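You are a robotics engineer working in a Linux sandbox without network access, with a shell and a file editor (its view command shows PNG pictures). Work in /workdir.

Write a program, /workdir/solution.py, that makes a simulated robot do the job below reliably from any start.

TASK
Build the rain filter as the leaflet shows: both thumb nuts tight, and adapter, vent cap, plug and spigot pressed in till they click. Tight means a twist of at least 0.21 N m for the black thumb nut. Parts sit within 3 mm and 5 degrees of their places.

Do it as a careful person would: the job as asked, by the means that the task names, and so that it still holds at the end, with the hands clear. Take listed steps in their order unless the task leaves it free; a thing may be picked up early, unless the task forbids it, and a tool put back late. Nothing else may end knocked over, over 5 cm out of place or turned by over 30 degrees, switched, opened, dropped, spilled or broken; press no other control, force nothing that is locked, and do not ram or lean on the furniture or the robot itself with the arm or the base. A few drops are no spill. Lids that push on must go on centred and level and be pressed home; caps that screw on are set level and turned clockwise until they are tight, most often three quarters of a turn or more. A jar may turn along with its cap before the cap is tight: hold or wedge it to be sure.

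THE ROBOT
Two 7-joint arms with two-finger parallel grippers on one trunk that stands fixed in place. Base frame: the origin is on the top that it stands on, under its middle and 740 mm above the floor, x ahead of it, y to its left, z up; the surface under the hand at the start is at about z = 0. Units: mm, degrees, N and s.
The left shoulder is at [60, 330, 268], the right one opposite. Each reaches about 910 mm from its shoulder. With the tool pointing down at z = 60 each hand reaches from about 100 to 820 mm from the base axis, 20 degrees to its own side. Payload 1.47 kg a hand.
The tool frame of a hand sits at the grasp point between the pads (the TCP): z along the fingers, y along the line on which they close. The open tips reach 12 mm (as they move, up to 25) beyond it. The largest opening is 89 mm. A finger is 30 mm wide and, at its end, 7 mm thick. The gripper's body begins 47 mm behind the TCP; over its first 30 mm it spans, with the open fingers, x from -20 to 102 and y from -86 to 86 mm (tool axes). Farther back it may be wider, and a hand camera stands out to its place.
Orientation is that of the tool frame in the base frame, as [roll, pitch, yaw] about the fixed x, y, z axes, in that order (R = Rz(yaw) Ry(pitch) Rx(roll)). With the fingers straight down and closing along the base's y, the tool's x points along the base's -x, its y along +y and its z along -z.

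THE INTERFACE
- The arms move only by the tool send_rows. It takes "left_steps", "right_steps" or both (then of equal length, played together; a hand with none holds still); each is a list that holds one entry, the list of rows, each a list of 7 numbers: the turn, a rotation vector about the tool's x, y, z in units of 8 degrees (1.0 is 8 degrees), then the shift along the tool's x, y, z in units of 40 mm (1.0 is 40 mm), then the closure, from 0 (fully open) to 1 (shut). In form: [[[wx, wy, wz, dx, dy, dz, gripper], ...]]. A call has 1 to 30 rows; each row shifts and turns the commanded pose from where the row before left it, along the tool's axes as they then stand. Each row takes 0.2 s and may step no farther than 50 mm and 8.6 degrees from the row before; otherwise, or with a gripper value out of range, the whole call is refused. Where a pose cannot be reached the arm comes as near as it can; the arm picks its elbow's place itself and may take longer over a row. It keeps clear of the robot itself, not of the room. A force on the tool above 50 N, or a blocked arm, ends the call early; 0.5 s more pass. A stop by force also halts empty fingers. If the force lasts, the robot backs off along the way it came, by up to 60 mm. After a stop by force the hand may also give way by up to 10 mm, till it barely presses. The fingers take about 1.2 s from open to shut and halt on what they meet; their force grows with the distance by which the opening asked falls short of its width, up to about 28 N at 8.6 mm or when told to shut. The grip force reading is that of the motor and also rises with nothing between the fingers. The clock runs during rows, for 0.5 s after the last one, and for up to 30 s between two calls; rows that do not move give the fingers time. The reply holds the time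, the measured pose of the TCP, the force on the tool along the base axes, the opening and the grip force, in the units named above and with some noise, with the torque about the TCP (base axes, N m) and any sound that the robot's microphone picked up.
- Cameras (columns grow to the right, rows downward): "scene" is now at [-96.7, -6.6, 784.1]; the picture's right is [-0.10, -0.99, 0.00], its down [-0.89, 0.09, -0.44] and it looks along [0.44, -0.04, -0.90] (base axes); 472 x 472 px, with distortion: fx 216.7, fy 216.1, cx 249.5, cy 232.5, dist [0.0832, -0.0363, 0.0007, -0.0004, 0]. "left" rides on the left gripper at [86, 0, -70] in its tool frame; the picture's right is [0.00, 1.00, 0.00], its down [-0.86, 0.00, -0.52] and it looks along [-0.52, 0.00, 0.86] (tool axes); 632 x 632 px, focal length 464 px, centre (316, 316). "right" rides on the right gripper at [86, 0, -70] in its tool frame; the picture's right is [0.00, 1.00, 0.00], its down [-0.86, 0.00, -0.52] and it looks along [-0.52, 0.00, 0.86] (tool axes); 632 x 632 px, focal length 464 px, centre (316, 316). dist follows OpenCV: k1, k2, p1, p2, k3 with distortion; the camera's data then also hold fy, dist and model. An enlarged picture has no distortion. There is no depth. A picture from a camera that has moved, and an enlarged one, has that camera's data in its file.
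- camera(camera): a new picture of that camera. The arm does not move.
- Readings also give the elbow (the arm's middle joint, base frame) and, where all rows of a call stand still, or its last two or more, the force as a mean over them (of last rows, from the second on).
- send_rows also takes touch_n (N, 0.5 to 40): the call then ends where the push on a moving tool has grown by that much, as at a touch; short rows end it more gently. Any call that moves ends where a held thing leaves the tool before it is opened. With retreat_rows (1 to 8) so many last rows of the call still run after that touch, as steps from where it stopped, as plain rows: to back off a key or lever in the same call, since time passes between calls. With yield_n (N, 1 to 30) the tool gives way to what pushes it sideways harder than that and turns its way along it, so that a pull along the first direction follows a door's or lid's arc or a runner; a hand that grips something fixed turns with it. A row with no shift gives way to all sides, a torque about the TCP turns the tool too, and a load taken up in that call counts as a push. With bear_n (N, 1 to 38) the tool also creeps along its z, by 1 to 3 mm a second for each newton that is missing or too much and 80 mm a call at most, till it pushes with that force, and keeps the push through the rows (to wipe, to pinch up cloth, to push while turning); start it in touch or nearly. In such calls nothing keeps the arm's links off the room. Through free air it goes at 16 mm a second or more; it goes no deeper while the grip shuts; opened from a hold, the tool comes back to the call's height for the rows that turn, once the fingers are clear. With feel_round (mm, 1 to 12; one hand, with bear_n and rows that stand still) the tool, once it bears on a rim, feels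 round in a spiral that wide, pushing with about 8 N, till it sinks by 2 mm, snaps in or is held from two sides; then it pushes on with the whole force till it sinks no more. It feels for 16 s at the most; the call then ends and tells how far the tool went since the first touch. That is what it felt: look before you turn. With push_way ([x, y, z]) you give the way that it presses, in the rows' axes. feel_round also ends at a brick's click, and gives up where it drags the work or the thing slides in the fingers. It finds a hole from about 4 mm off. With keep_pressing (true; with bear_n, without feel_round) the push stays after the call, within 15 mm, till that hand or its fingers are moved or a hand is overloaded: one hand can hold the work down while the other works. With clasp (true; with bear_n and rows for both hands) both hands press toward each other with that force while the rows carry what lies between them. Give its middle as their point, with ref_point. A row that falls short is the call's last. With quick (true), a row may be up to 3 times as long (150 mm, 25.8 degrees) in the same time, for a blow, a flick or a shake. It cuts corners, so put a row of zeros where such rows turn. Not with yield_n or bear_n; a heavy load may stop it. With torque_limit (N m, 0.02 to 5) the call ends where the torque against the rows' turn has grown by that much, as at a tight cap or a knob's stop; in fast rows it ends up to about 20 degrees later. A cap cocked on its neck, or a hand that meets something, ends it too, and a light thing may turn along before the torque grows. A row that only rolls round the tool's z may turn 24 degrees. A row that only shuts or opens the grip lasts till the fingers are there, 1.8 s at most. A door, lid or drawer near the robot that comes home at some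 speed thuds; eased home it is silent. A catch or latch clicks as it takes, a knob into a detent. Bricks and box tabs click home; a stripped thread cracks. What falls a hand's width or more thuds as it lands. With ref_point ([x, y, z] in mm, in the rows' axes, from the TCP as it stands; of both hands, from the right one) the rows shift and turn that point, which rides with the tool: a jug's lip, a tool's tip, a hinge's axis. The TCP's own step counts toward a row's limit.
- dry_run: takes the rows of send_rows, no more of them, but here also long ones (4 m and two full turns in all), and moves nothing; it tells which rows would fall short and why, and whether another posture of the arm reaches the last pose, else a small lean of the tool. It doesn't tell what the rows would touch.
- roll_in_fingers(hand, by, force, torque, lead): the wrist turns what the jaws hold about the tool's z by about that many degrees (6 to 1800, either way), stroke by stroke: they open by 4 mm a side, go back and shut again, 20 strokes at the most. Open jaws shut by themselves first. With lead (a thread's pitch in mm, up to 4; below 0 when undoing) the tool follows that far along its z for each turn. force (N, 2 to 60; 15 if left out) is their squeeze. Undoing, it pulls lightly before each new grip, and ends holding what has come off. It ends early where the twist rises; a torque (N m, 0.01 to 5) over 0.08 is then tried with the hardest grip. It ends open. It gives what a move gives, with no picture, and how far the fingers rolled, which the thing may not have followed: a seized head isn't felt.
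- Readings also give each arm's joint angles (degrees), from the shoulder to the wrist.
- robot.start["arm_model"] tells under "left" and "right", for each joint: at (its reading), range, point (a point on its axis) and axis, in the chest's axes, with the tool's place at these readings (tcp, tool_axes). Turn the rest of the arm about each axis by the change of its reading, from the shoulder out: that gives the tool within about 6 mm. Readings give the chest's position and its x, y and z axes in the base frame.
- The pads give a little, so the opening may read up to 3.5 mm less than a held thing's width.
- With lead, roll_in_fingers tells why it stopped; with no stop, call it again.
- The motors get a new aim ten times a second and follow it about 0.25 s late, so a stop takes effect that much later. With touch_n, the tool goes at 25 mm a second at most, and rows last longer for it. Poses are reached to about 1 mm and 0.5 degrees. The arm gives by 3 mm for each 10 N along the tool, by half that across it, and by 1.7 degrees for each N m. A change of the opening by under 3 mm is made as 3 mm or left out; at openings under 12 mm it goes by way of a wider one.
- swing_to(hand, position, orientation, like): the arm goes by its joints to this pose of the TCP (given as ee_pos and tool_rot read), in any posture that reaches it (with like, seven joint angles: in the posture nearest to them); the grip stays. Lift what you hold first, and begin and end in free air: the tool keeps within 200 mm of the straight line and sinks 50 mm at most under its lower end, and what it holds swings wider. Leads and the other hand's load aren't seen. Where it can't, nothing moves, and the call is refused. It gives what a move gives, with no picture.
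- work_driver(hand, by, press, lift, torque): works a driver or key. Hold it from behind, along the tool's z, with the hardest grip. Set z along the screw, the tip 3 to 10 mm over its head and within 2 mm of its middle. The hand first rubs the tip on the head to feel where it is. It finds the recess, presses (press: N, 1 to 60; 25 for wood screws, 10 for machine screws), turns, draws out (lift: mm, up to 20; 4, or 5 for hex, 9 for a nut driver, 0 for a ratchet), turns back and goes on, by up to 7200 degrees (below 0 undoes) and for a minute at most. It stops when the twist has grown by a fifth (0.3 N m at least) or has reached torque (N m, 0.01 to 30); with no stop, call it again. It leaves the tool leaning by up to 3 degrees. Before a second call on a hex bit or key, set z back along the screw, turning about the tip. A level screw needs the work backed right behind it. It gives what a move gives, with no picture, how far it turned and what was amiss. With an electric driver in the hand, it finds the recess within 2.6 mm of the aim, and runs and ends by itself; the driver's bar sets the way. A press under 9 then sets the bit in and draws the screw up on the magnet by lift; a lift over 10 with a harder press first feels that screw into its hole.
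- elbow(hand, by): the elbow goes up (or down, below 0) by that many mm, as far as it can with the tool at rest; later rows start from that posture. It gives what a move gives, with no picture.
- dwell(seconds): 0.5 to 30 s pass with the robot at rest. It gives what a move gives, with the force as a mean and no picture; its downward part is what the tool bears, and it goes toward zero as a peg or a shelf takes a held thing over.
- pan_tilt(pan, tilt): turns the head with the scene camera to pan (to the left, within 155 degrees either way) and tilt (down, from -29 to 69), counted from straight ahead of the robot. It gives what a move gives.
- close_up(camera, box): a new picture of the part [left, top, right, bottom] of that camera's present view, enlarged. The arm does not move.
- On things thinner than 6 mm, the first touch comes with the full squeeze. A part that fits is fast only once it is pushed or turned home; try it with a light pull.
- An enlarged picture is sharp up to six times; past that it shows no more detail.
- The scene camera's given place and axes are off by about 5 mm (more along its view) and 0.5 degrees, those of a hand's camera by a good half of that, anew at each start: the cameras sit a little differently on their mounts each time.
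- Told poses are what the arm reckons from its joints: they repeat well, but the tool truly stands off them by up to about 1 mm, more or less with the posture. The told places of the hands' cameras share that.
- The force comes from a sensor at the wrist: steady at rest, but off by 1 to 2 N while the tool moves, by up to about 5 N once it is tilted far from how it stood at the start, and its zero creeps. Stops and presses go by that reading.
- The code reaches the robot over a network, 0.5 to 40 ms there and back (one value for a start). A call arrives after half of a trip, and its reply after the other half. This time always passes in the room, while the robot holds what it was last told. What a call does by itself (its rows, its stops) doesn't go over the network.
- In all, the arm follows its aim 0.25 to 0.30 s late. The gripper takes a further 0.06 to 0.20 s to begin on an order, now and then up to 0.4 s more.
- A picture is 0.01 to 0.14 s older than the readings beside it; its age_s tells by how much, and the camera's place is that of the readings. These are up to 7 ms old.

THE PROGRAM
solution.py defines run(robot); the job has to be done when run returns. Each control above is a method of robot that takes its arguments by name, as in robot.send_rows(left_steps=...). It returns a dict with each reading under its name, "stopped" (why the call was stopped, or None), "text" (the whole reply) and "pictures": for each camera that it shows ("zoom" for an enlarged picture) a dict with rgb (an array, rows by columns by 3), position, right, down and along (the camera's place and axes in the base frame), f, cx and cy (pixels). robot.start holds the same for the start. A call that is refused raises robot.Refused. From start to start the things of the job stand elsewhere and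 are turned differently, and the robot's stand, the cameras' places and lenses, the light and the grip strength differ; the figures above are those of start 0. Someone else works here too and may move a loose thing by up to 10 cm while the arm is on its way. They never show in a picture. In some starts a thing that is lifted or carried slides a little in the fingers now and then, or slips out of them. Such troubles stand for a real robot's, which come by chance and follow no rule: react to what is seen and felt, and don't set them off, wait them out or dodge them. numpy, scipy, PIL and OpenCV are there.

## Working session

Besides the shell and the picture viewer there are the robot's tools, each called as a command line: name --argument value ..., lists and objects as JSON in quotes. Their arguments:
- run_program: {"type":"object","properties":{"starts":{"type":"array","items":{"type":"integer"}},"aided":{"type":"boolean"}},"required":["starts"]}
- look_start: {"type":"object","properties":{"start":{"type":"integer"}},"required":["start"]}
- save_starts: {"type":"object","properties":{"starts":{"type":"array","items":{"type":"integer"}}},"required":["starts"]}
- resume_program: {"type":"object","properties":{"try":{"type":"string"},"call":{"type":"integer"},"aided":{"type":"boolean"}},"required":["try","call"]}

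Start 0 reads:
time_s: 0.0
left_ee_pos: [461.9, 25.6, 324.5]
left_tool_rot: [179.9, -0.1, -179.9]
left_force: [-0.2, -0.1, 0.0]
left_ft_torque: [0.01, -0.03, 0.0]
left_grip_width: 88.8
left_grasp_force: 0.1
left_joint angles: [23.9, 5.1, 14.1, 95.1, -1.3, 80.0, -141.9]
left_elbow: [125.0, 286.9, 555.1]
right_ee_pos: [338.9, -315.2, 372.4]
right_tool_rot: [-179.9, -0.1, -179.9]
right_force: [0.0, 0.0, 0.0]
right_ft_torque: [0.0, -0.01, 0.0]
right_grip_width: 88.8
right_grasp_force: 0.0
right_joint angles: [65.0, -51.9, -33.7, 123.9, -26.5, 101.6, -143.1]
right_elbow: [1.0, -527.0, 483.0]
chest position: [0.1, 0.1, 268.0]
chest axes: [[1.0, 0.0004, 0.0], [-0.0004, 1.0, 0.0], [0.0, 0.0, 1.0]]
head pan, tilt: [-5.8, 63.8]
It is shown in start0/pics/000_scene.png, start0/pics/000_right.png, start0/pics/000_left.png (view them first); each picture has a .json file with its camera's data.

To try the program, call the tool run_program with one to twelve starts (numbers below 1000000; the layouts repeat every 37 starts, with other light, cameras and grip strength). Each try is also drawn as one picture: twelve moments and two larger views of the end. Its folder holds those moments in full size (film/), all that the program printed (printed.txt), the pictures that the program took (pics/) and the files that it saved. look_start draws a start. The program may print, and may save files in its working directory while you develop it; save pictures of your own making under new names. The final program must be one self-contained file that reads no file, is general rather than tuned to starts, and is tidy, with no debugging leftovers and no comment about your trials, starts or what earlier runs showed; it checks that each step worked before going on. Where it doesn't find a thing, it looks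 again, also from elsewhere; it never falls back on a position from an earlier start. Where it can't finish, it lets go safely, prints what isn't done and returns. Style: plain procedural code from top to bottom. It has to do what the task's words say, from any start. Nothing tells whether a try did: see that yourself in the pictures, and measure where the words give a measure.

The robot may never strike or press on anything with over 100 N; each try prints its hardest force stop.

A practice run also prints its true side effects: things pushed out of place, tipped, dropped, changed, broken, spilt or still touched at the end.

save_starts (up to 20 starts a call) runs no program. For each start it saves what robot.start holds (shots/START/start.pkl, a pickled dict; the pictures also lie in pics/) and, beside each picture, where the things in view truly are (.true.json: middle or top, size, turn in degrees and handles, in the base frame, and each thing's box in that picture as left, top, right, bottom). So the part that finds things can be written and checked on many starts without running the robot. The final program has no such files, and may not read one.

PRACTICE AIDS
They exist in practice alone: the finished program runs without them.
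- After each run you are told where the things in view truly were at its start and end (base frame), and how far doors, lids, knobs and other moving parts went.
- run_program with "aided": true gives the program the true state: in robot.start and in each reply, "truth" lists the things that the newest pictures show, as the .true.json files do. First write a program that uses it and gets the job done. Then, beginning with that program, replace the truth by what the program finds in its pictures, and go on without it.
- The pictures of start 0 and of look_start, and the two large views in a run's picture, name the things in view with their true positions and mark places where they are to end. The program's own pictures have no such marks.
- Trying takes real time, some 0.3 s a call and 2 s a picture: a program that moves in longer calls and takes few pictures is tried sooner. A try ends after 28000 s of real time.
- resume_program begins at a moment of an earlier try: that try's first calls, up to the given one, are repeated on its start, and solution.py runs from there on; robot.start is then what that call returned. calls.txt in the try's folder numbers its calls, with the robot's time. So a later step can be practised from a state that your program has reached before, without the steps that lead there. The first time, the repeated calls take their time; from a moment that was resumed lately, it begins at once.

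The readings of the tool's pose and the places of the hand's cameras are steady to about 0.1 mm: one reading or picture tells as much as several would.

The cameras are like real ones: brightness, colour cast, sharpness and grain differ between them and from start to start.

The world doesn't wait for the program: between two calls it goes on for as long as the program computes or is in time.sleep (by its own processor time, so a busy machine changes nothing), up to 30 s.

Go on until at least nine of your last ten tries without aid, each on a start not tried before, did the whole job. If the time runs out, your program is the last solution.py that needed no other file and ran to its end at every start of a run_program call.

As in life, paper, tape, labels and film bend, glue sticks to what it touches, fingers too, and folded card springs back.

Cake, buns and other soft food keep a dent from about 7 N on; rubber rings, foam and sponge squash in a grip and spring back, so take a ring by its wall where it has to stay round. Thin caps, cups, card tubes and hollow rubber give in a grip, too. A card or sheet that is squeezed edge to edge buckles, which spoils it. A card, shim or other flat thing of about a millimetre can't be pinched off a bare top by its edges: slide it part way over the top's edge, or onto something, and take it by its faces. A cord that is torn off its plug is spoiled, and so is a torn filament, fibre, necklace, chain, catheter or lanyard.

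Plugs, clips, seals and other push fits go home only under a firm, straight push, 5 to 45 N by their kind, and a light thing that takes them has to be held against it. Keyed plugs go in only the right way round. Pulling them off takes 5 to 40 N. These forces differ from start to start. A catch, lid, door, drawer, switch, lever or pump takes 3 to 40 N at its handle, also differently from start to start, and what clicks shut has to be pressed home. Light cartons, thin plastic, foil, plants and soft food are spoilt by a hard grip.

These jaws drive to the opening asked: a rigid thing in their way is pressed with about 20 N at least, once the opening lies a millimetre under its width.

```bash
cd /workdir; ls -laR . | head -60; cat start0/pics/*.json; nproc; free -g; python3 -c "import cv2, scipy, numpy; print(cv2.__version__, scipy.__version__, numpy.__version__)"
```

```text
.:
total 16
drwxr-xr-x  4 agent agent 4096 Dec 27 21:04 .
drwxr-xr-x 22 root  root  4096 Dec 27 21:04 ..
drwxr-xr-x  2 agent agent 4096 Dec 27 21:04 pics
drwxr-xr-x  3 agent agent 4096 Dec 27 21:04 start0

./pics:
total 8
drwxr-xr-x 2 agent agent 4096 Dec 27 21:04 .
drwxr-xr-x 4 agent agent 4096 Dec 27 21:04 ..

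./start0:
total 12
drwxr-xr-x 3 agent agent 4096 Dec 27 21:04 .
drwxr-xr-x 4 agent agent 4096 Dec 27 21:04 ..
drwxr-xr-x 2 agent agent 4096 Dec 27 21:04 pics

./start0/pics:
total 1108
drwxr-xr-x 2 agent agent   4096 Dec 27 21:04 .
drwxr-xr-x 3 agent agent   4096 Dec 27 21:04 ..
-rw-r--r-- 1 agent agent    191 Jan  1  1970 000_left.json
-rw-r--r-- 1 agent agent 412002 Jan  1  1970 000_left.png
-rw-r--r-- 1 agent agent    191 Jan  1  1970 000_right.json
-rw-r--r-- 1 agent agent 425400 Jan  1  1970 000_right.png
-rw-r--r-- 1 agent agent    273 Jan  1  1970 000_scene.json
-rw-r--r-- 1 agent agent 274055 Jan  1  1970 000_scene.png
{"position": [375.7, 25.2, 395.8], "right": [-0.0003, 1.0, 0.0025], "down": [0.8568, -0.001, 0.5156], "along": [0.5156, 0.0022, -0.8568], "f": 463.8, "cx": 316.0, "cy": 316.0, "age_s": 0.046}{"position": [252.5, -316.2, 441.9], "right": [-0.0015, 1.0, 0.0006], "down": [0.8566, 0.0009, 0.516], "along": [0.516, 0.0013, -0.8566], "f": 463.8, "cx": 316.0, "cy": 316.0, "age_s": 0.015}{"position": [-96.7, -6.6, 784.1], "right": [-0.1013, -0.9949, 0.0], "down": [-0.8928, 0.0909, -0.4413], "along": [0.439, -0.0447, -0.8974], "f": 216.7, "cx": 249.5, "cy": 232.5, "fy": 216.1, "dist": [0.0832, -0.0363, 0.0007, -0.0004, 0], "model": "radial", "age_s": 0.019}2
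               total        used        free      shared  buff/cache   available
Mem:               3           0           3           0           0           3
Swap:              0           0           0
4.12.0 1.16.1 2.3.5
```

View /workdir/start0/pics/000_scene.png

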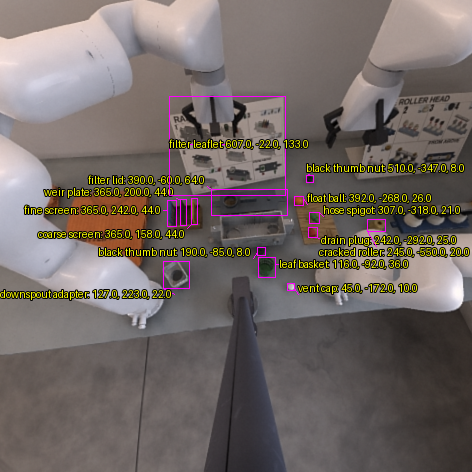

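View /workdir/start0/pics/000_left.png

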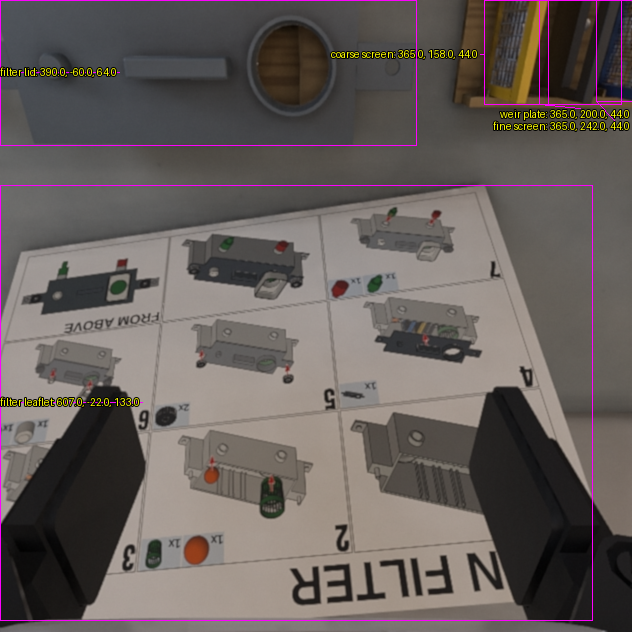

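View /workdir/start0/pics/000_right.png

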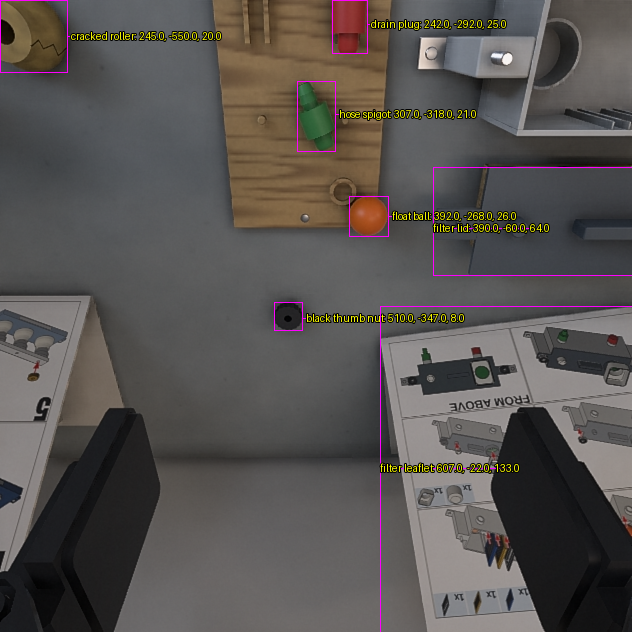

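save_starts --starts '[0,1,2,3,4,5,6,7,8,9,10,11,12,13,14,15,16,17,18,19]'

```text
shots/0: start.pkl, pics/000_scene.true.json, pics/000_right.true.json, pics/000_left.true.json
shots/1: start.pkl, pics/000_scene.true.json, pics/000_right.true.json, pics/000_left.true.json
shots/2: start.pkl, pics/000_scene.true.json, pics/000_right.true.json, pics/000_left.true.json
shots/3: start.pkl, pics/000_scene.true.json, pics/000_right.true.json, pics/000_left.true.json
shots/4: start.pkl, pics/000_scene.true.json, pics/000_right.true.json, pics/000_left.true.json
shots/5: start.pkl, pics/000_scene.true.json, pics/000_right.true.json, pics/000_left.true.json
shots/6: start.pkl, pics/000_scene.true.json, pics/000_right.true.json, pics/000_left.true.json
shots/7: start.pkl, pics/000_scene.true.json, pics/000_right.true.json, pics/000_left.true.json
shots/8: start.pkl, pics/000_scene.true.json, pics/000_right.true.json, pics/000_left.true.json
shots/9: start.pkl, pics/000_scene.true.json, pics/000_right.true.json, pics/000_left.true.json
shots/10: start.pkl, pics/000_scene.true.json, pics/000_right.true.json, pics/000_left.true.json
shots/11: start.pkl, pics/000_scene.true.json, pics/000_right.true.json, pics/000_left.true.json
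shots/12: start.pkl, pics/000_scene.true.json, pics/000_right.true.json, pics/000_left.true.json
shots/13: start.pkl, pics/000_scene.true.json, pics/000_right.true.json, pics/000_left.true.json
shots/14: start.pkl, pics/000_scene.true.json, pics/000_right.true.json, pics/000_left.true.json
shots/15: start.pkl, pics/000_scene.true.json, pics/000_right.true.json, pics/000_left.true.json
shots/16: start.pkl, pics/000_scene.true.json, pics/000_right.true.json, pics/000_left.true.json
shots/17: start.pkl, pics/000_scene.true.json, pics/000_right.true.json, pics/000_left.true.json
shots/18: start.pkl, pics/000_scene.true.json, pics/000_right.true.json, pics/000_left.true.json
shots/19: start.pkl, pics/000_scene.true.json, pics/000_right.true.json, pics/000_left.true.json
```

save_starts --starts '[20,21,22,23,24,25,26,27,28,29,30,31,32,33,34,35,36]'

```text
shots/20: start.pkl, pics/000_scene.true.json, pics/000_right.true.json, pics/000_left.true.json
shots/21: start.pkl, pics/000_scene.true.json, pics/000_right.true.json, pics/000_left.true.json
shots/22: start.pkl, pics/000_scene.true.json, pics/000_right.true.json, pics/000_left.true.json
shots/23: start.pkl, pics/000_scene.true.json, pics/000_right.true.json, pics/000_left.true.json
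shots/24: start.pkl, pics/000_scene.true.json, pics/000_right.true.json, pics/000_left.true.json
shots/25: start.pkl, pics/000_scene.true.json, pics/000_right.true.json, pics/000_left.true.json
shots/26: start.pkl, pics/000_scene.true.json, pics/000_right.true.json, pics/000_left.true.json
shots/27: start.pkl, pics/000_scene.true.json, pics/000_right.true.json, pics/000_left.true.json
shots/28: start.pkl, pics/000_scene.true.json, pics/000_right.true.json, pics/000_left.true.json
shots/29: start.pkl, pics/000_scene.true.json, pics/000_right.true.json, pics/000_left.true.json
shots/30: start.pkl, pics/000_scene.true.json, pics/000_right.true.json, pics/000_left.true.json
shots/31: start.pkl, pics/000_scene.true.json, pics/000_right.true.json, pics/000_left.true.json
shots/32: start.pkl, pics/000_scene.true.json, pics/000_right.true.json, pics/000_left.true.json
shots/33: start.pkl, pics/000_scene.true.json, pics/000_right.true.json, pics/000_left.true.json
shots/34: start.pkl, pics/000_scene.true.json, pics/000_right.true.json, pics/000_left.true.json
shots/35: start.pkl, pics/000_scene.true.json, pics/000_right.true.json, pics/000_left.true.json
shots/36: start.pkl, pics/000_scene.true.json, pics/000_right.true.json, pics/000_left.true.json
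```

```bash
cd /workdir; cat shots/0/pics/000_scene.true.json; echo; ls shots/0/pics; python3 -c "
import pickle
s=pickle.load(open('shots/0/start.pkl','rb'))
for k,v in s.items():
    if k=='pictures':
        for c,p in v.items(): print(c,{a:(b if a!='rgb' else b.shape) for a,b in p.items()})
    else: print(k,v)
"
```

```text
{"time_s": 0.0, "things": [{"name": "weir plate", "centre": [365.0, 200.0, 44.0], "size": [6.0, 88.0, 72.0], "yaw": -90.0, "tilt": 0, "foot_top_z": [8.0, 80.0], "box": [180, 199, 186, 225]}, {"name": "coarse screen", "centre": [365.0, 158.0, 44.0], "size": [6.0, 88.0, 72.0], "yaw": -90.0, "tilt": 0, "foot_top_z": [8.0, 80.0], "box": [191, 198, 197, 224]}, {"name": "fine screen", "centre": [365.0, 242.0, 44.0], "size": [6.0, 88.0, 72.0], "yaw": -90.0, "tilt": 0, "foot_top_z": [8.0, 80.0], "box": [167, 200, 176, 226]}, {"name": "leaf basket", "centre": [116.0, -92.0, 36.0], "size": [56.0, 56.0, 72.0], "yaw": 15.0, "tilt": 0, "foot_top_z": [0.0, 72.0], "box": [258, 257, 275, 277]}, {"name": "float ball", "centre": [392.0, -268.0, 26.0], "size": [36.0, 36.0, 36.0], "yaw": -138.0, "tilt": 0, "foot_top_z": [8.0, 44.0], "box": [294, 196, 303, 205]}, {"name": "filter lid", "centre": [390.0, -60.0, 64.0], "size": [304.0, 98.0, 27.0], "yaw": -90.0, "tilt": 0, "foot_top_z": [50.0, 77.0], "box": [211, 189, 287, 215]}, {"name": "black thumb nut", "centre": [510.0, -347.0, 8.0], "size": [30.0, 30.0, 16.0], "yaw": 134.0, "tilt": 0, "foot_top_z": [0.0, 16.0], "box": [306, 175, 313, 182]}, {"name": "black thumb nut", "centre": [190.0, -85.0, 8.0], "size": [30.0, 30.0, 16.0], "yaw": -107.0, "tilt": 0, "foot_top_z": [0.0, 16.0], "box": [257, 247, 265, 255]}, {"name": "downspout adapter", "centre": [127.0, 223.0, 22.0], "size": [58.0, 81.0, 43.0], "yaw": -59.0, "tilt":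 0, "foot_top_z": [0.0, 43.0], "box": [163, 261, 189, 288]}, {"name": "vent cap", "centre": [45.0, -172.0, 10.0], "size": [24.0, 24.0, 19.0], "yaw": -71.0, "tilt": 0, "foot_top_z": [0.0, 19.0], "box": [287, 283, 294, 290]}, {"name": "drain plug", "centre": [242.0, -292.0, 25.0], "size": [26.0, 26.0, 35.0], "yaw": -90.0, "tilt": 90, "foot_top_z": [12.0, 39.0], "box": [308, 227, 317, 237]}, {"name": "hose spigot", "centre": [307.0, -318.0, 21.0], "size": [26.0, 26.0, 54.0], "yaw": -68.0, "tilt": 90, "foot_top_z": [8.0, 34.0], "box": [309, 212, 319, 223]}, {"name": "filter leaflet", "centre": [607.0, -22.0, 133.0], "size": [420.0, 193.0, 265.0], "yaw": -81.0, "tilt": 0, "foot_top_z": [0.0, 265.0], "box": [169, 96, 285, 195]}, {"name": "cracked roller", "centre": [245.0, -550.0, 20.0], "size": [56.0, 56.0, 40.0], "yaw": -90.0, "tilt": 0, "foot_top_z": [0.0, 40.0], "box": [367, 219, 385, 231]}]}
000_left.json
000_left.png
000_left.true.json
000_right.json
000_right.png
000_right.true.json
000_scene.json
000_scene.png
000_scene.true.json
stopped None
text time_s: 0.0
left_ee_pos: [461.9, 25.6, 324.5]
left_tool_rot: [179.9, -0.1, -179.9]
left_force: [-0.2, -0.1, 0.0]
left_ft_torque: [0.01, -0.03, 0.0]
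left_grip_width: 88.8
left_grasp_force: 0.1
left_joint angles: [23.9, 5.1, 14.1, 95.1, -1.3, 80.0, -141.9]
left_elbow: [125.0, 286.9, 555.1]
right_ee_pos: [338.9, -315.2, 372.4]
right_tool_rot: [-179.9, -0.1, -179.9]
right_force: [0.0, 0.0, 0.0]
right_ft_torque: [0.0, -0.01, 0.0]
right_grip_width: 88.8
right_grasp_force: 0.0
right_joint angles: [65.0, -51.9, -33.7, 123.9, -26.5, 101.6, -143.1]
right_elbow: [1.0, -527.0, 483.0]
chest position: [0.1, 0.1, 268.0]
chest axes: [[1.0, 0.0004, 0.0], [-0.0004, 1.0, 0.0], [0.0, 0.0, 1.0]]
head pan, tilt: [-5.8, 63.8]
time_s 0.0
left_ee_pos [461.9, 25.6, 324.5]
left_tool_rot [179.9, -0.1, -179.9]
left_force [-0.2, -0.1, 0.0]
left_ft_torque [0.01, -0.03, 0.0]
left_grip_width 88.8
left_grasp_force 0.1
left_joint angles [23.9, 5.1, 14.1, 95.1, -1.3, 80.0, -141.9]
left_elbow [125.0, 286.9, 555.1]
right_ee_pos [338.9, -315.2, 372.4]
right_tool_rot [-179.9, -0.1, -179.9]
right_force [0.0, 0.0, 0.0]
right_ft_torque [0.0, -0.01, 0.0]
right_grip_width 88.8
right_grasp_force 0.0
right_joint angles [65.0, -51.9, -33.7, 123.9, -26.5, 101.6, -143.1]
right_elbow [1.0, -527.0, 483.0]
chest position [0.1, 0.1, 268.0]
chest axes [[1.0, 0.0004, 0.0], [-0.0004, 1.0, 0.0], [0.0, 0.0, 1.0]]
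head pan, tilt [-5.8, 63.8]
scene {'position': array([-96.7,  -6.6, 784.1]), 'right': array([-0.1013, -0.9949,  0.    ]), 'down': array([-0.8928,  0.0909, -0.4413]), 'along': array([ 0.439 , -0.0447, -0.8974]), 'f': 216.7, 'cx': 249.5, 'cy': 232.5, 'fy': 216.1, 'dist': array([ 0.0832, -0.0363,  0.0007, -0.0004,  0.    ]), 'model': 'radial', 'age_s': 0.019, 'rgb': (472, 472, 3)}
right {'position': array([ 252.5, -316.2,  441.9]), 'right': array([-1.5e-03,  1.0e+00,  6.0e-04]), 'down': array([0.8566, 0.0009, 0.516 ]), 'along': array([ 0.516 ,  0.0013, -0.8566]), 'f': 463.8, 'cx': 316.0, 'cy': 316.0, 'age_s': 0.015, 'rgb': (632, 632, 3)}
left {'position': array([375.7,  25.2, 395.8]), 'right': array([-3.0e-04,  1.0e+00,  2.5e-03]), 'down': array([ 0.8568, -0.001 ,  0.5156]), 'along': array([ 0.5156,  0.0022, -0.8568]), 'f': 463.8, 'cx': 316.0, 'cy': 316.0, 'age_s': 0.046, 'rgb': (632, 632, 3)}
arm_model {'left': {'at': [23.86, 5.14, 14.07, 95.12, -1.28, 79.97, -141.85], 'range': [[-175.0, 175.0], [-116.0, 118.0], [-175.0, 175.0], [-3.0, 181.0], [-175.0, 175.0], [-95.0, 178.0], [-175.0, 175.0]], 'point': [[60.0, 330.0, 0.0], [60.0, 330.0, 0.0], [84.0, 319.4, 291.9], [125.2, 287.2, 287.3], [402.3, 72.0, 303.4], [402.3, 72.0, 303.4], [462.0, 25.2, 206.3]], 'axis': [[0.0, 0.0, -1.0], [0.4046, 0.9145, 0.0], [-0.082, 0.0363, -0.996], [0.6139, 0.7891, -0.0218], [-0.7746, 0.6076, 0.1755], [0.6172, 0.7868, 0.0002], [0.001, -0.001, 1.0]], 'slides': [False, False, False, False, False, False, False], 'tcp': [461.9, 25.4, 56.5], 'tool_axes': [[-1.0, -0.0007, 0.001], [-0.0007, 1.0, 0.001], [-0.001, 0.001, -1.0]]}, 'right': {'at': [65.01, -51.92, -33.68, 123.94, -26.46, 101.56, -143.08], 'range': [[-175.0, 175.0], [-116.0, 118.0], [-175.0, 175.0], [-3.0, 181.0], [-175.0, 175.0], [-95.0, 178.0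], [-175.0, 175.0]], 'point': [[60.0, -330.0, 0.0], [60.0, -330.0, 0.0], [-37.4, -539.1, 180.7], [0.4, -526.9, 215.1], [278.1, -360.8, 351.3], [278.1, -360.8, 351.3], [338.7, -315.1, 254.2]], 'axis': [[0.0, 0.0, 1.0], [-0.9064, 0.4224, 0.0], [-0.3325, -0.7135, 0.6167], [-0.6098, 0.6615, 0.4366], [0.7825, 0.5899, 0.1991], [-0.6019, 0.7985, -0.0001], [-0.001, -0.0009, -1.0]], 'slides': [False, False, False, False, False, False, False], 'tcp': [338.6, -315.3, 104.4], 'tool_axes': [[-1.0, -0.0016, 0.001], [-0.0016, 1.0, -0.0009], [-0.001, -0.0009, -1.0]]}}
```

```bash
cd /workdir; mkdir -p v; python3 -c "
from PIL import Image
for k in range(3):
    W=Image.new('RGB',(4*472,3*400))
    for i in range(12):
        s=k*12+i
        im=Image.open(f'shots/{s}/pics/000_scene.png').crop((0,0,472,400))
        W.paste(im,((i%4)*472,(i//4)*400))
    W.save(f'v/scenes{k}.png')
"
```

```text
(no output)
```

View /workdir/v/scenes0.png

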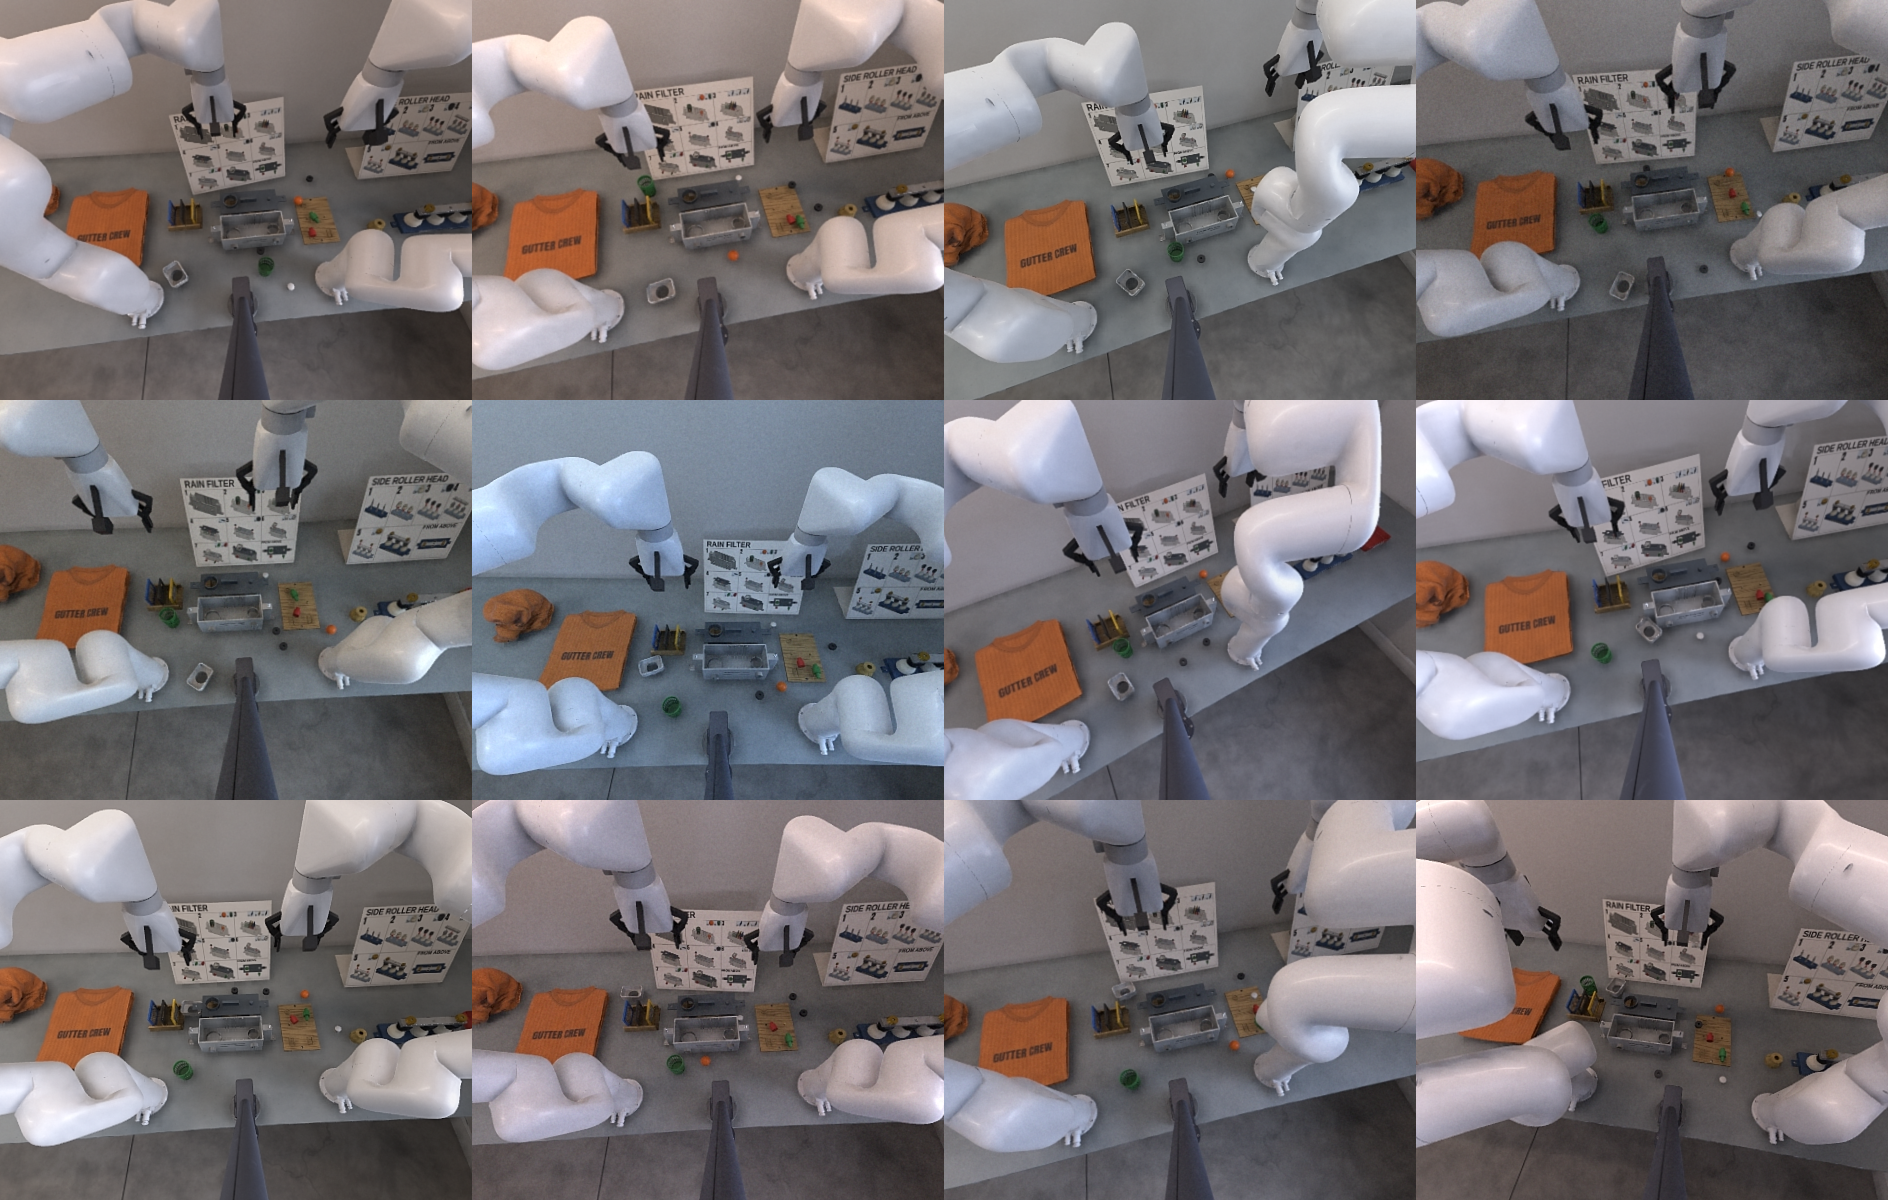

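```bash
cd /workdir; python3 -c "
import json,pickle
for s in range(37):
    t=json.load(open(f'shots/{s}/pics/000_scene.true.json'))['things']
    st=pickle.load(open(f'shots/{s}/start.pkl','rb'))
    print(s, '; '.join(f\"{x['name'].split()[0][:4]}{x['name'].split()[-1][:4]} {x['centre'][0]:.0f},{x['centre'][1]:.0f},{x['centre'][2]:.0f} y{x['yaw']:.0f}\"+(f\" t{x['tilt']}\" if x['tilt'] else '') for x in t))
"
```

```text
0 weirplat 365,200,44 y-90; coarscre 365,158,44 y-90; finescre 365,242,44 y-90; leafbask 116,-92,36 y15; floaball 392,-268,26 y-138; filtlid 390,-60,64 y-90; blacnut 510,-347,8 y134; blacnut 190,-85,8 y-107; downadap 127,223,22 y-59; ventcap 45,-172,10 y-71; draiplug 242,-292,25 y-90 t90; hosespig 307,-318,21 y-68 t90; filtleaf 607,-22,133 y-81; cracroll 245,-550,20 y-90
1 weirplat 365,200,44 y-90; coarscre 365,158,44 y-90; finescre 365,242,44 y-90; leafbask 480,165,36 y-95; floaball 155,-102,18 y-101; filtlid 390,-60,64 y-90; blacnut 399,-388,16 y156; blacnut 287,-457,8 y-120; downadap 78,146,22 y-172; ventcap 476,-191,10 y-128; draiplug 254,-335,21 y102 t90; hosespig 233,-364,25 y-90 t90; filtleaf 632,-60,133 y-90; cracroll 245,-550,20 y-90
2 weirplat 365,100,44 y-90; coarscre 365,58,44 y-90; finescre 365,142,44 y-90; leafbask 173,-32,36 y4; floaball 453,-347,18 y-110; filtlid 390,-160,64 y-90; blacnut 133,-112,8 y147; blacnut 469,-270,8 y16; downadap 121,140,22 y-57; ventcap 347,-408,18 y179; filtleaf 631,-75,133 y-95; brasnut 250,-785,113 y-90
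3 weirplat 365,200,44 y-90; coarscre 365,158,44 y-90; finescre 365,242,44 y-90; leafbask 245,186,36 y-49; floaball 403,-346,26 y54; filtlid 390,-60,64 y-90; blacnut 485,-14,8 y-40; blacnut 31,-163,8 y-15; downadap 13,120,22 y59; ventcap 207,-409,14 y-78 t24; draiplug 311,-334,21 y-92 t90; hosespig 233,-364,25 y-90 t90; filtleaf 630,-22,133 y-92; foldt-sh 359,488,29 y-89
4 weirplat 365,300,44 y-90; coarscre 365,258,44 y-90; finescre 365,342,44 y-90; leafbask 259,266,36 y-168; floaball 186,-332,18 y-27; filtlid 390,40,64 y-90; blacnut 133,-148,8 y-55; blacnut 196,-128,8 y40; downadap 36,151,22 y55; ventcap 449,-109,10 y25; draiplug 267,-215,21 y-113 t90; hosespig 342,-216,21 y-75 t90; filtleaf 611,-28,133 y-90; foldt-sh 358,588,29 y-89
5 weirplat 365,200,44 y-90; coarscre 365,158,44 y-90; finescre 365,242,44 y-90; leafbask 103,151,36 y51; floaball 177,-227,18 y172; filtlid 390,-60,64 y-90; blacnut 149,-147,8 y-138; blacnut 345,-459,8 y-24; downadap 256,248,22 y-159; ventcap 452,-238,10 y-128; draiplug 271,-313,21 y-87 t90; hosespig 233,-364,25 y-90 t90; filtleaf 617,-153,133 y-92
6 weirplat 365,100,44 y-90; coarscre 365,58,44 y-90; finescre 365,142,44 y-90; leafbask 259,71,36 y92; floaball 438,-359,18 y44; filtlid 390,-160,64 y-90; blacnut 121,-101,8 y7; blacnut 151,-216,8 y32; downadap 137,125,22 y-81; filtleaf 619,-277,133 y-89
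7 weirplat 365,100,44 y-90; coarscre 365,58,44 y-90; finescre 365,142,44 y-90; leafbask 144,148,36 y142; floaball 455,-367,18 y169; filtlid 390,-160,64 y-90; blacnut 357,-311,8 y-13; blacnut 491,-488,8 y61; downadap 200,-15,22 y123; ventcap 150,-187,10 y156; draiplug 263,-440,21 y81 t90; hosespig 233,-464,25 y-90 t90; filtleaf 594,-84,133 y-81; foldt-sh 358,388,29 y-89; foldt-sh 366,391,9 y-91
8 weirplat 365,300,44 y-90; coarscre 365,258,44 y-90; finescre 365,342,44 y-90; leafbask 133,209,36 y100; floaball 451,-276,18 y-93; filtlid 390,40,64 y-90; blacnut 480,-113,8 y62; blacnut 492,25,8 y40; downadap 396,200,22 y175; ventcap 280,-380,10 y112; draiplug 329,-210,21 y-64 t90; hosespig 348,-266,21 y-95 t90; filtleaf 643,77,133 y-89
9 weirplat 365,300,44 y-90; coarscre 365,258,44 y-90; finescre 365,342,44 y-90; leafbask 152,151,36 y-57; floaball 170,50,18 y65; filtlid 390,40,64 y-90; blacnut 356,-349,8 y82; blacnut 438,-321,8 y98; downadap 479,346,22 y-2; ventcap 346,-92,10 y62; draiplug 297,-215,21 y-73 t90; hosespig 233,-264,25 y-90 t90; filtleaf 593,38,133 y-96; cracroll 245,-450,20 y-90
10 weirplat 365,200,44 y-90; coarscre 365,158,44 y-90; finescre 365,242,44 y-90; leafbask 121,147,36 y-41; floaball 171,-225,18 y12; filtlid 390,-60,64 y-90; blacnut 471,-348,8 y-99; downadap 487,135,22 y-165; ventcap 360,-365,18 y-85; draiplug 298,-352,21 y85 t90; hosespig 235,-341,21 y-83 t90; filtleaf 644,-60,133 y-90
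11 weirplat 365,400,44 y-90; coarscre 365,358,44 y-90; finescre 365,442,44 y-90; leafbask 462,411,36 y-178; floaball 442,-149,18 y-174; filtlid 390,140,64 y-90; blacnut 132,61,8 y158; blacnut 354,-68,16 y1; downadap 482,300,22 y72; ventcap 144,-169,10 y147; draiplug 303,-116,21 y-91 t90; hosespig 233,-164,25 y-90 t90; filtleaf 646,147,133 y-89
12 weirplat 365,250,44 y-90; coarscre 365,208,44 y-90; finescre 365,292,44 y-90; leafbask 478,212,36 y98; floaball 283,-190,18 y177; filtlid 390,-10,64 y-90; blacnut 66,-152,8 y157; blacnut 439,-176,8 y0; downadap 203,189,22 y-64; ventcap 479,-311,10 y-118; draiplug 311,-284,21 y117 t90; hosespig 263,-314,21 y-98 t90; filtleaf 644,-16,133 y-91
13 weirplat 365,300,44 y-90; coarscre 365,258,44 y-90; finescre 365,342,44 y-90; leafbask 484,326,36 y-83; floaball 490,-23,18 y-43; filtlid 390,40,64 y-90; blacnut 361,-245,16 y167; blacnut 162,-55,8 y-132; downadap 102,188,22 y174; ventcap 185,-279,10 y-127; draiplug 308,-211,21 y-102 t90; hosespig 288,-263,22 y-97 t99; filtleaf 630,15,133 y-89; foldt-sh 358,588,29 y-89
14 weirplat 365,200,44 y-90; coarscre 365,158,44 y-90; finescre 365,242,44 y-90; leafbask 97,-7,36 y-75; floaball 459,-246,18 y167; filtlid 390,-60,64 y-90; blacnut 164,-198,8 y4; blacnut 496,-338,8 y-81; downadap 480,3,22 y-108; ventcap 214,-215,10 y102; draiplug 350,-319,21 y-59 t90; hosespig 262,-330,21 y-85 t90; filtleaf 644,-60,133 y-90; cracroll 245,-550,20 y-90
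15 weirplat 365,300,44 y-90; coarscre 365,258,44 y-90; finescre 365,342,44 y-90; leafbask 85,144,36 y6; floaball 145,-140,18 y-67; filtlid 390,40,64 y-90; blacnut 348,-245,16 y65; blacnut 49,-145,8 y-67; downadap 217,350,22 y-67; ventcap 354,-108,10 y-176; draiplug 243,-192,25 y-90 t90; hosespig 262,-236,21 y-85 t90; filtleaf 611,46,133 y-94
16 weirplat 365,700,44 y-90; coarscre 365,658,44 y-90; finescre 365,742,44 y-90; leafbask 57,610,36 y-15; floaball 476,376,18 y-4; filtlid 390,440,64 y-90; blacnut 76,101,8 y128; blacnut 466,171,8 y86; downadap 247,683,22 y-152; ventcap 311,49,10 y-140; draiplug 306,167,21 y-95 t90; hosespig 239,168,21 y-95 t90; brasnut 250,-185,113 y-90; cracroll 245,-50,20 y-90; steeroll 250,-185,78 y90; nyloroll 250,-185,44 y90
17 weirplat 365,200,44 y-90; coarscre 365,158,44 y-90; finescre 365,242,44 y-90; leafbask 265,238,36 y164; floaball 172,-204,18 y-48; filtlid 390,-60,64 y-90; blacnut 487,-267,8 y-76; blacnut 360,-331,16 y55; downadap 162,250,22 y-63; ventcap 376,-472,10 y26; draiplug 243,-292,25 y-90 t90; hosespig 253,-331,21 y-94 t90; filtleaf 603,30,133 y-84
18 weirplat 365,200,44 y-90; coarscre 365,158,44 y-90; finescre 365,242,44 y-90; leafbask 155,-23,36 y-73; floaball 209,-238,18 y7; filtlid 390,-60,64 y-90; blacnut 464,-288,8 y160; blacnut 349,-265,16 y-29; downadap 15,142,22 y-148; draiplug 263,-311,21 y-75 t90; filtleaf 577,-12,133 y-89
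19 weirplat 365,400,44 y-90; coarscre 365,358,44 y-90; finescre 365,442,44 y-90; leafbask 121,108,36 y174; floaball 459,181,18 y143; filtlid 390,140,64 y-90; blacnut 399,-193,16 y86; blacnut 478,-34,8 y50; downadap 184,407,22 y-61; ventcap 246,-32,13 y46 t21; draiplug 244,-115,21 y-85 t90; hosespig 233,-164,25 y-90 t90; filtleaf 628,102,133 y-92; cracroll 245,-350,20 y-90
20 weirplat 365,100,44 y-90; coarscre 365,58,44 y-90; finescre 365,142,44 y-90; leafbask 137,-177,36 y-37; floaball 384,-547,18 y76; filtlid 390,-160,64 y-90; blacnut 432,-351,8 y103; blacnut 336,-454,16 y-107; downadap 165,103,22 y82; ventcap 296,-386,18 y-178; draiplug 243,-392,25 y-90 t90; hosespig 268,-421,21 y74 t90; filtleaf 603,-183,133 y-96; brasnut 250,-785,113 y-90; steeroll 250,-785,78 y90; tiebar 250,-870,99 y-90
21 weirplat 365,150,44 y-90; coarscre 365,108,44 y-90; finescre 365,192,44 y-90; leafbask 174,69,36 y29; floaball 482,-373,18 y-175; filtlid 390,-110,64 y-90; blacnut 345,-466,8 y-94; blacnut 139,-162,8 y34; downadap 476,120,22 y167; ventcap 314,-295,13 y-27 t21; hosespig 272,-402,21 y-65 t90; filtleaf 635,-59,133 y-92; cracroll 245,-600,20 y-90; brasnut 250,-735,113 y-90; steeroll 250,-735,78 y90
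22 weirplat 365,300,44 y-90; coarscre 365,258,44 y-90; finescre 365,342,44 y-90; leafbask 99,147,36 y101; floaball 244,-339,18 y-122; filtlid 390,40,64 y-90; blacnut 148,-11,8 y-21; blacnut 74,-141,8 y-6; downadap 477,248,22 y-114; ventcap 161,-128,10 y154; draiplug 245,-216,21 y-95 t90; hosespig 340,-171,21 y59 t90; filtleaf 644,40,133 y-90; foldt-sh 358,588,29 y-89
23 weirplat 365,200,44 y-90; coarscre 365,158,44 y-90; finescre 365,242,44 y-90; leafbask 158,91,36 y-167; floaball 147,-181,18 y-39; filtlid 390,-60,64 y-90; blacnut 561,-355,8 y-106; blacnut 469,-226,8 y-102; downadap 210,267,22 y83; ventcap 484,-154,10 y-180; draiplug 345,-313,21 y-118 t90; hosespig 277,-311,21 y-69 t90; filtleaf 622,-5,133 y-92
24 weirplat 365,100,44 y-90; coarscre 365,58,44 y-90; finescre 365,142,44 y-90; leafbask 152,-153,36 y84; floaball 466,-237,18 y-71; filtlid 390,-160,64 y-90; blacnut 83,-142,8 y55; blacnut 403,-538,8 y-114; downadap 149,71,22 y-88; ventcap 405,-372,18 y-99; hosespig 351,-426,21 y-118 t90; filtleaf 634,-274,133 y-88; steeroll 250,-785,78 y90
25 weirplat 365,-100,44 y-90; coarscre 365,-142,44 y-90; finescre 365,-58,44 y-90; leafbask 184,-79,36 y-78; floaball 339,-734,18 y-149; filtlid 390,-360,64 y-90; blacnut 116,-637,8 y-87; blacnut 464,-734,8 y-115; downadap 151,-186,22 y-53; ventcap 383,-514,10 y53; draiplug 304,-628,21 y-71 t90; hosespig 240,-640,21 y-88 t90; foldt-sh 359,188,29 y-89; foldt-sh 366,191,9 y-91; filtleaf 562,-353,133 y-92; brasnut 250,-985,113 y-90
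26 weirplat 365,300,44 y-90; coarscre 365,258,44 y-90; finescre 365,342,44 y-90; leafbask 239,294,36 y-103; floaball 445,-109,18 y94; filtlid 390,40,64 y-90; blacnut 135,-233,8 y-5; blacnut 196,-85,8 y35; downadap 140,14,22 y45; ventcap 464,141,10 y58; draiplug 303,-216,21 y-92 t90; hosespig 233,-264,25 y-90 t90; filtleaf 614,-56,133 y-92; foldt-sh 358,588,29 y-89; foldt-sh 365,591,9 y-91
27 weirplat 365,400,44 y-90; coarscre 365,358,44 y-90; finescre 365,442,44 y-90; leafbask 119,126,36 y-128; floaball 463,-176,18 y-166; filtlid 390,140,64 y-90; blacnut 371,-165,16 y-49; blacnut 171,14,8 y88; ventcap 238,-37,12 y142 t90; draiplug 327,-114,21 y-94 t90; hosespig 256,-132,21 y-79 t90; filtleaf 573,238,133 y-84; foldt-sh 359,688,29 y-89; foldt-sh 366,691,9 y-91
28 weirplat 365,200,44 y-90; coarscre 365,158,44 y-90; finescre 365,242,44 y-90; leafbask 137,30,36 y63; floaball 225,-457,18 y132; filtlid 390,-60,64 y-90; blacnut 480,-51,8 y81; blacnut 163,-234,8 y28; downadap 181,184,22 y88; ventcap 482,-413,10 y108; draiplug 248,-318,21 y-81 t90; hosespig 313,-317,21 y-106 t90; filtleaf 640,-17,133 y-92
29 weirplat 365,300,44 y-90; coarscre 365,258,44 y-90; finescre 365,342,44 y-90; leafbask 18,198,36 y102; floaball 290,-331,18 y-33; filtlid 390,40,64 y-90; blacnut 112,6,8 y77; blacnut 360,-127,8 y-64; downadap 247,300,22 y-89; ventcap 20,-164,10 y82; draiplug 283,-208,21 y-105 t90; hosespig 261,-264,24 y-90 t76; foldt-sh 358,588,29 y-89; foldt-sh 365,591,9 y-91; filtleaf 610,-82,133 y-85
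30 weirplat 365,200,44 y-90; coarscre 365,158,44 y-90; finescre 365,242,44 y-90; leafbask 229,135,36 y-117; floaball 141,-210,18 y-149; filtlid 390,-60,64 y-90; blacnut 441,-216,8 y-96; blacnut 347,-197,8 y-132; downadap 93,113,22 y-138; ventcap 565,-232,10 y16; draiplug 256,-314,21 y-84 t90; hosespig 233,-364,25 y-90 t90; filtleaf 570,45,133 y-93
31 weirplat 365,300,44 y-90; coarscre 365,258,44 y-90; finescre 365,342,44 y-90; leafbask 471,287,36 y-88; floaball 150,-84,18 y-102; filtlid 390,40,64 y-90; blacnut 139,-149,8 y94; blacnut 416,-308,9 y43 t9; downadap 218,266,22 y-68; ventcap 481,-63,10 y-148; draiplug 286,-216,21 y-92 t90; hosespig 233,-264,25 y-90 t90; filtleaf 630,25,133 y-93; foldt-sh 358,588,29 y-89
32 weirplat 365,300,44 y-90; coarscre 365,258,44 y-90; finescre 365,342,44 y-90; leafbask 193,174,36 y77; floaball 469,112,18 y-111; filtlid 390,40,64 y-90; blacnut 463,-216,8 y-120; blacnut 333,-198,16 y150; downadap 179,342,22 y-6; ventcap 92,-186,10 y17; draiplug 243,-192,25 y-90 t90; hosespig 272,-253,21 y-82 t89; brasnut 250,-585,113 y-90; cracroll 245,-450,20 y-90; steeroll 250,-585,78 y90; filtleaf 610,6,133 y-91
33 weirplat 365,-100,44 y-90; coarscre 365,-142,44 y-90; finescre 365,-58,44 y-90; leafbask 195,-108,36 y-38; floaball 411,-743,18 y81; filtlid 390,-360,64 y-90; blacnut 338,-510,8 y104; blacnut 480,-662,8 y-89; downadap 518,-73,22 y-43; ventcap 90,-618,10 y-28; draiplug 270,-639,21 y114 t90; hosespig 233,-664,25 y-90 t90; brasnut 250,-985,113 y-90; cracroll 245,-850,20 y-90; foldt-sh 359,188,29 y-89; steeroll 250,-985,78 y90
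34 weirplat 365,700,44 y-90; coarscre 365,658,44 y-90; finescre 365,742,44 y-90; floaball 478,446,18 y-101; filtlid 390,440,64 y-90; blacnut 144,171,8 y-130; blacnut 376,289,8 y-165; ventcap 28,144,10 y37; draiplug 268,210,22 y-88 t71; hosespig 275,140,21 y-68 t90; brasnut 250,-185,113 y-90; cracroll 245,-50,20 y-90; steeroll 250,-185,78 y90; filtleaf 635,382,133 y-87; nyloroll 250,-185,44 y90
35 weirplat 365,100,44 y-90; coarscre 365,58,44 y-90; finescre 365,142,44 y-90; leafbask 221,111,36 y50; floaball 299,-317,18 y-56; filtlid 390,-160,64 y-90; blacnut 442,-275,8 y-115; blacnut 417,-329,8 y-102; downadap 497,60,22 y73; ventcap 435,-448,10 y142; draiplug 305,-417,21 y-85 t90; filtleaf 602,-216,133 y-86
36 weirplat 365,150,44 y-90; coarscre 365,108,44 y-90; finescre 365,192,44 y-90; leafbask 238,146,36 y-104; floaball 255,-293,19 y-85 t15; filtlid 390,-110,64 y-90; blacnut 450,-294,8 y-29; blacnut 160,-56,8 y-124; downadap 139,106,22 y-50; ventcap 335,-255,10 y20; draiplug 291,-369,21 y-104 t90; hosespig 233,-414,25 y-90 t90; filtleaf 632,-110,133 y-92
```

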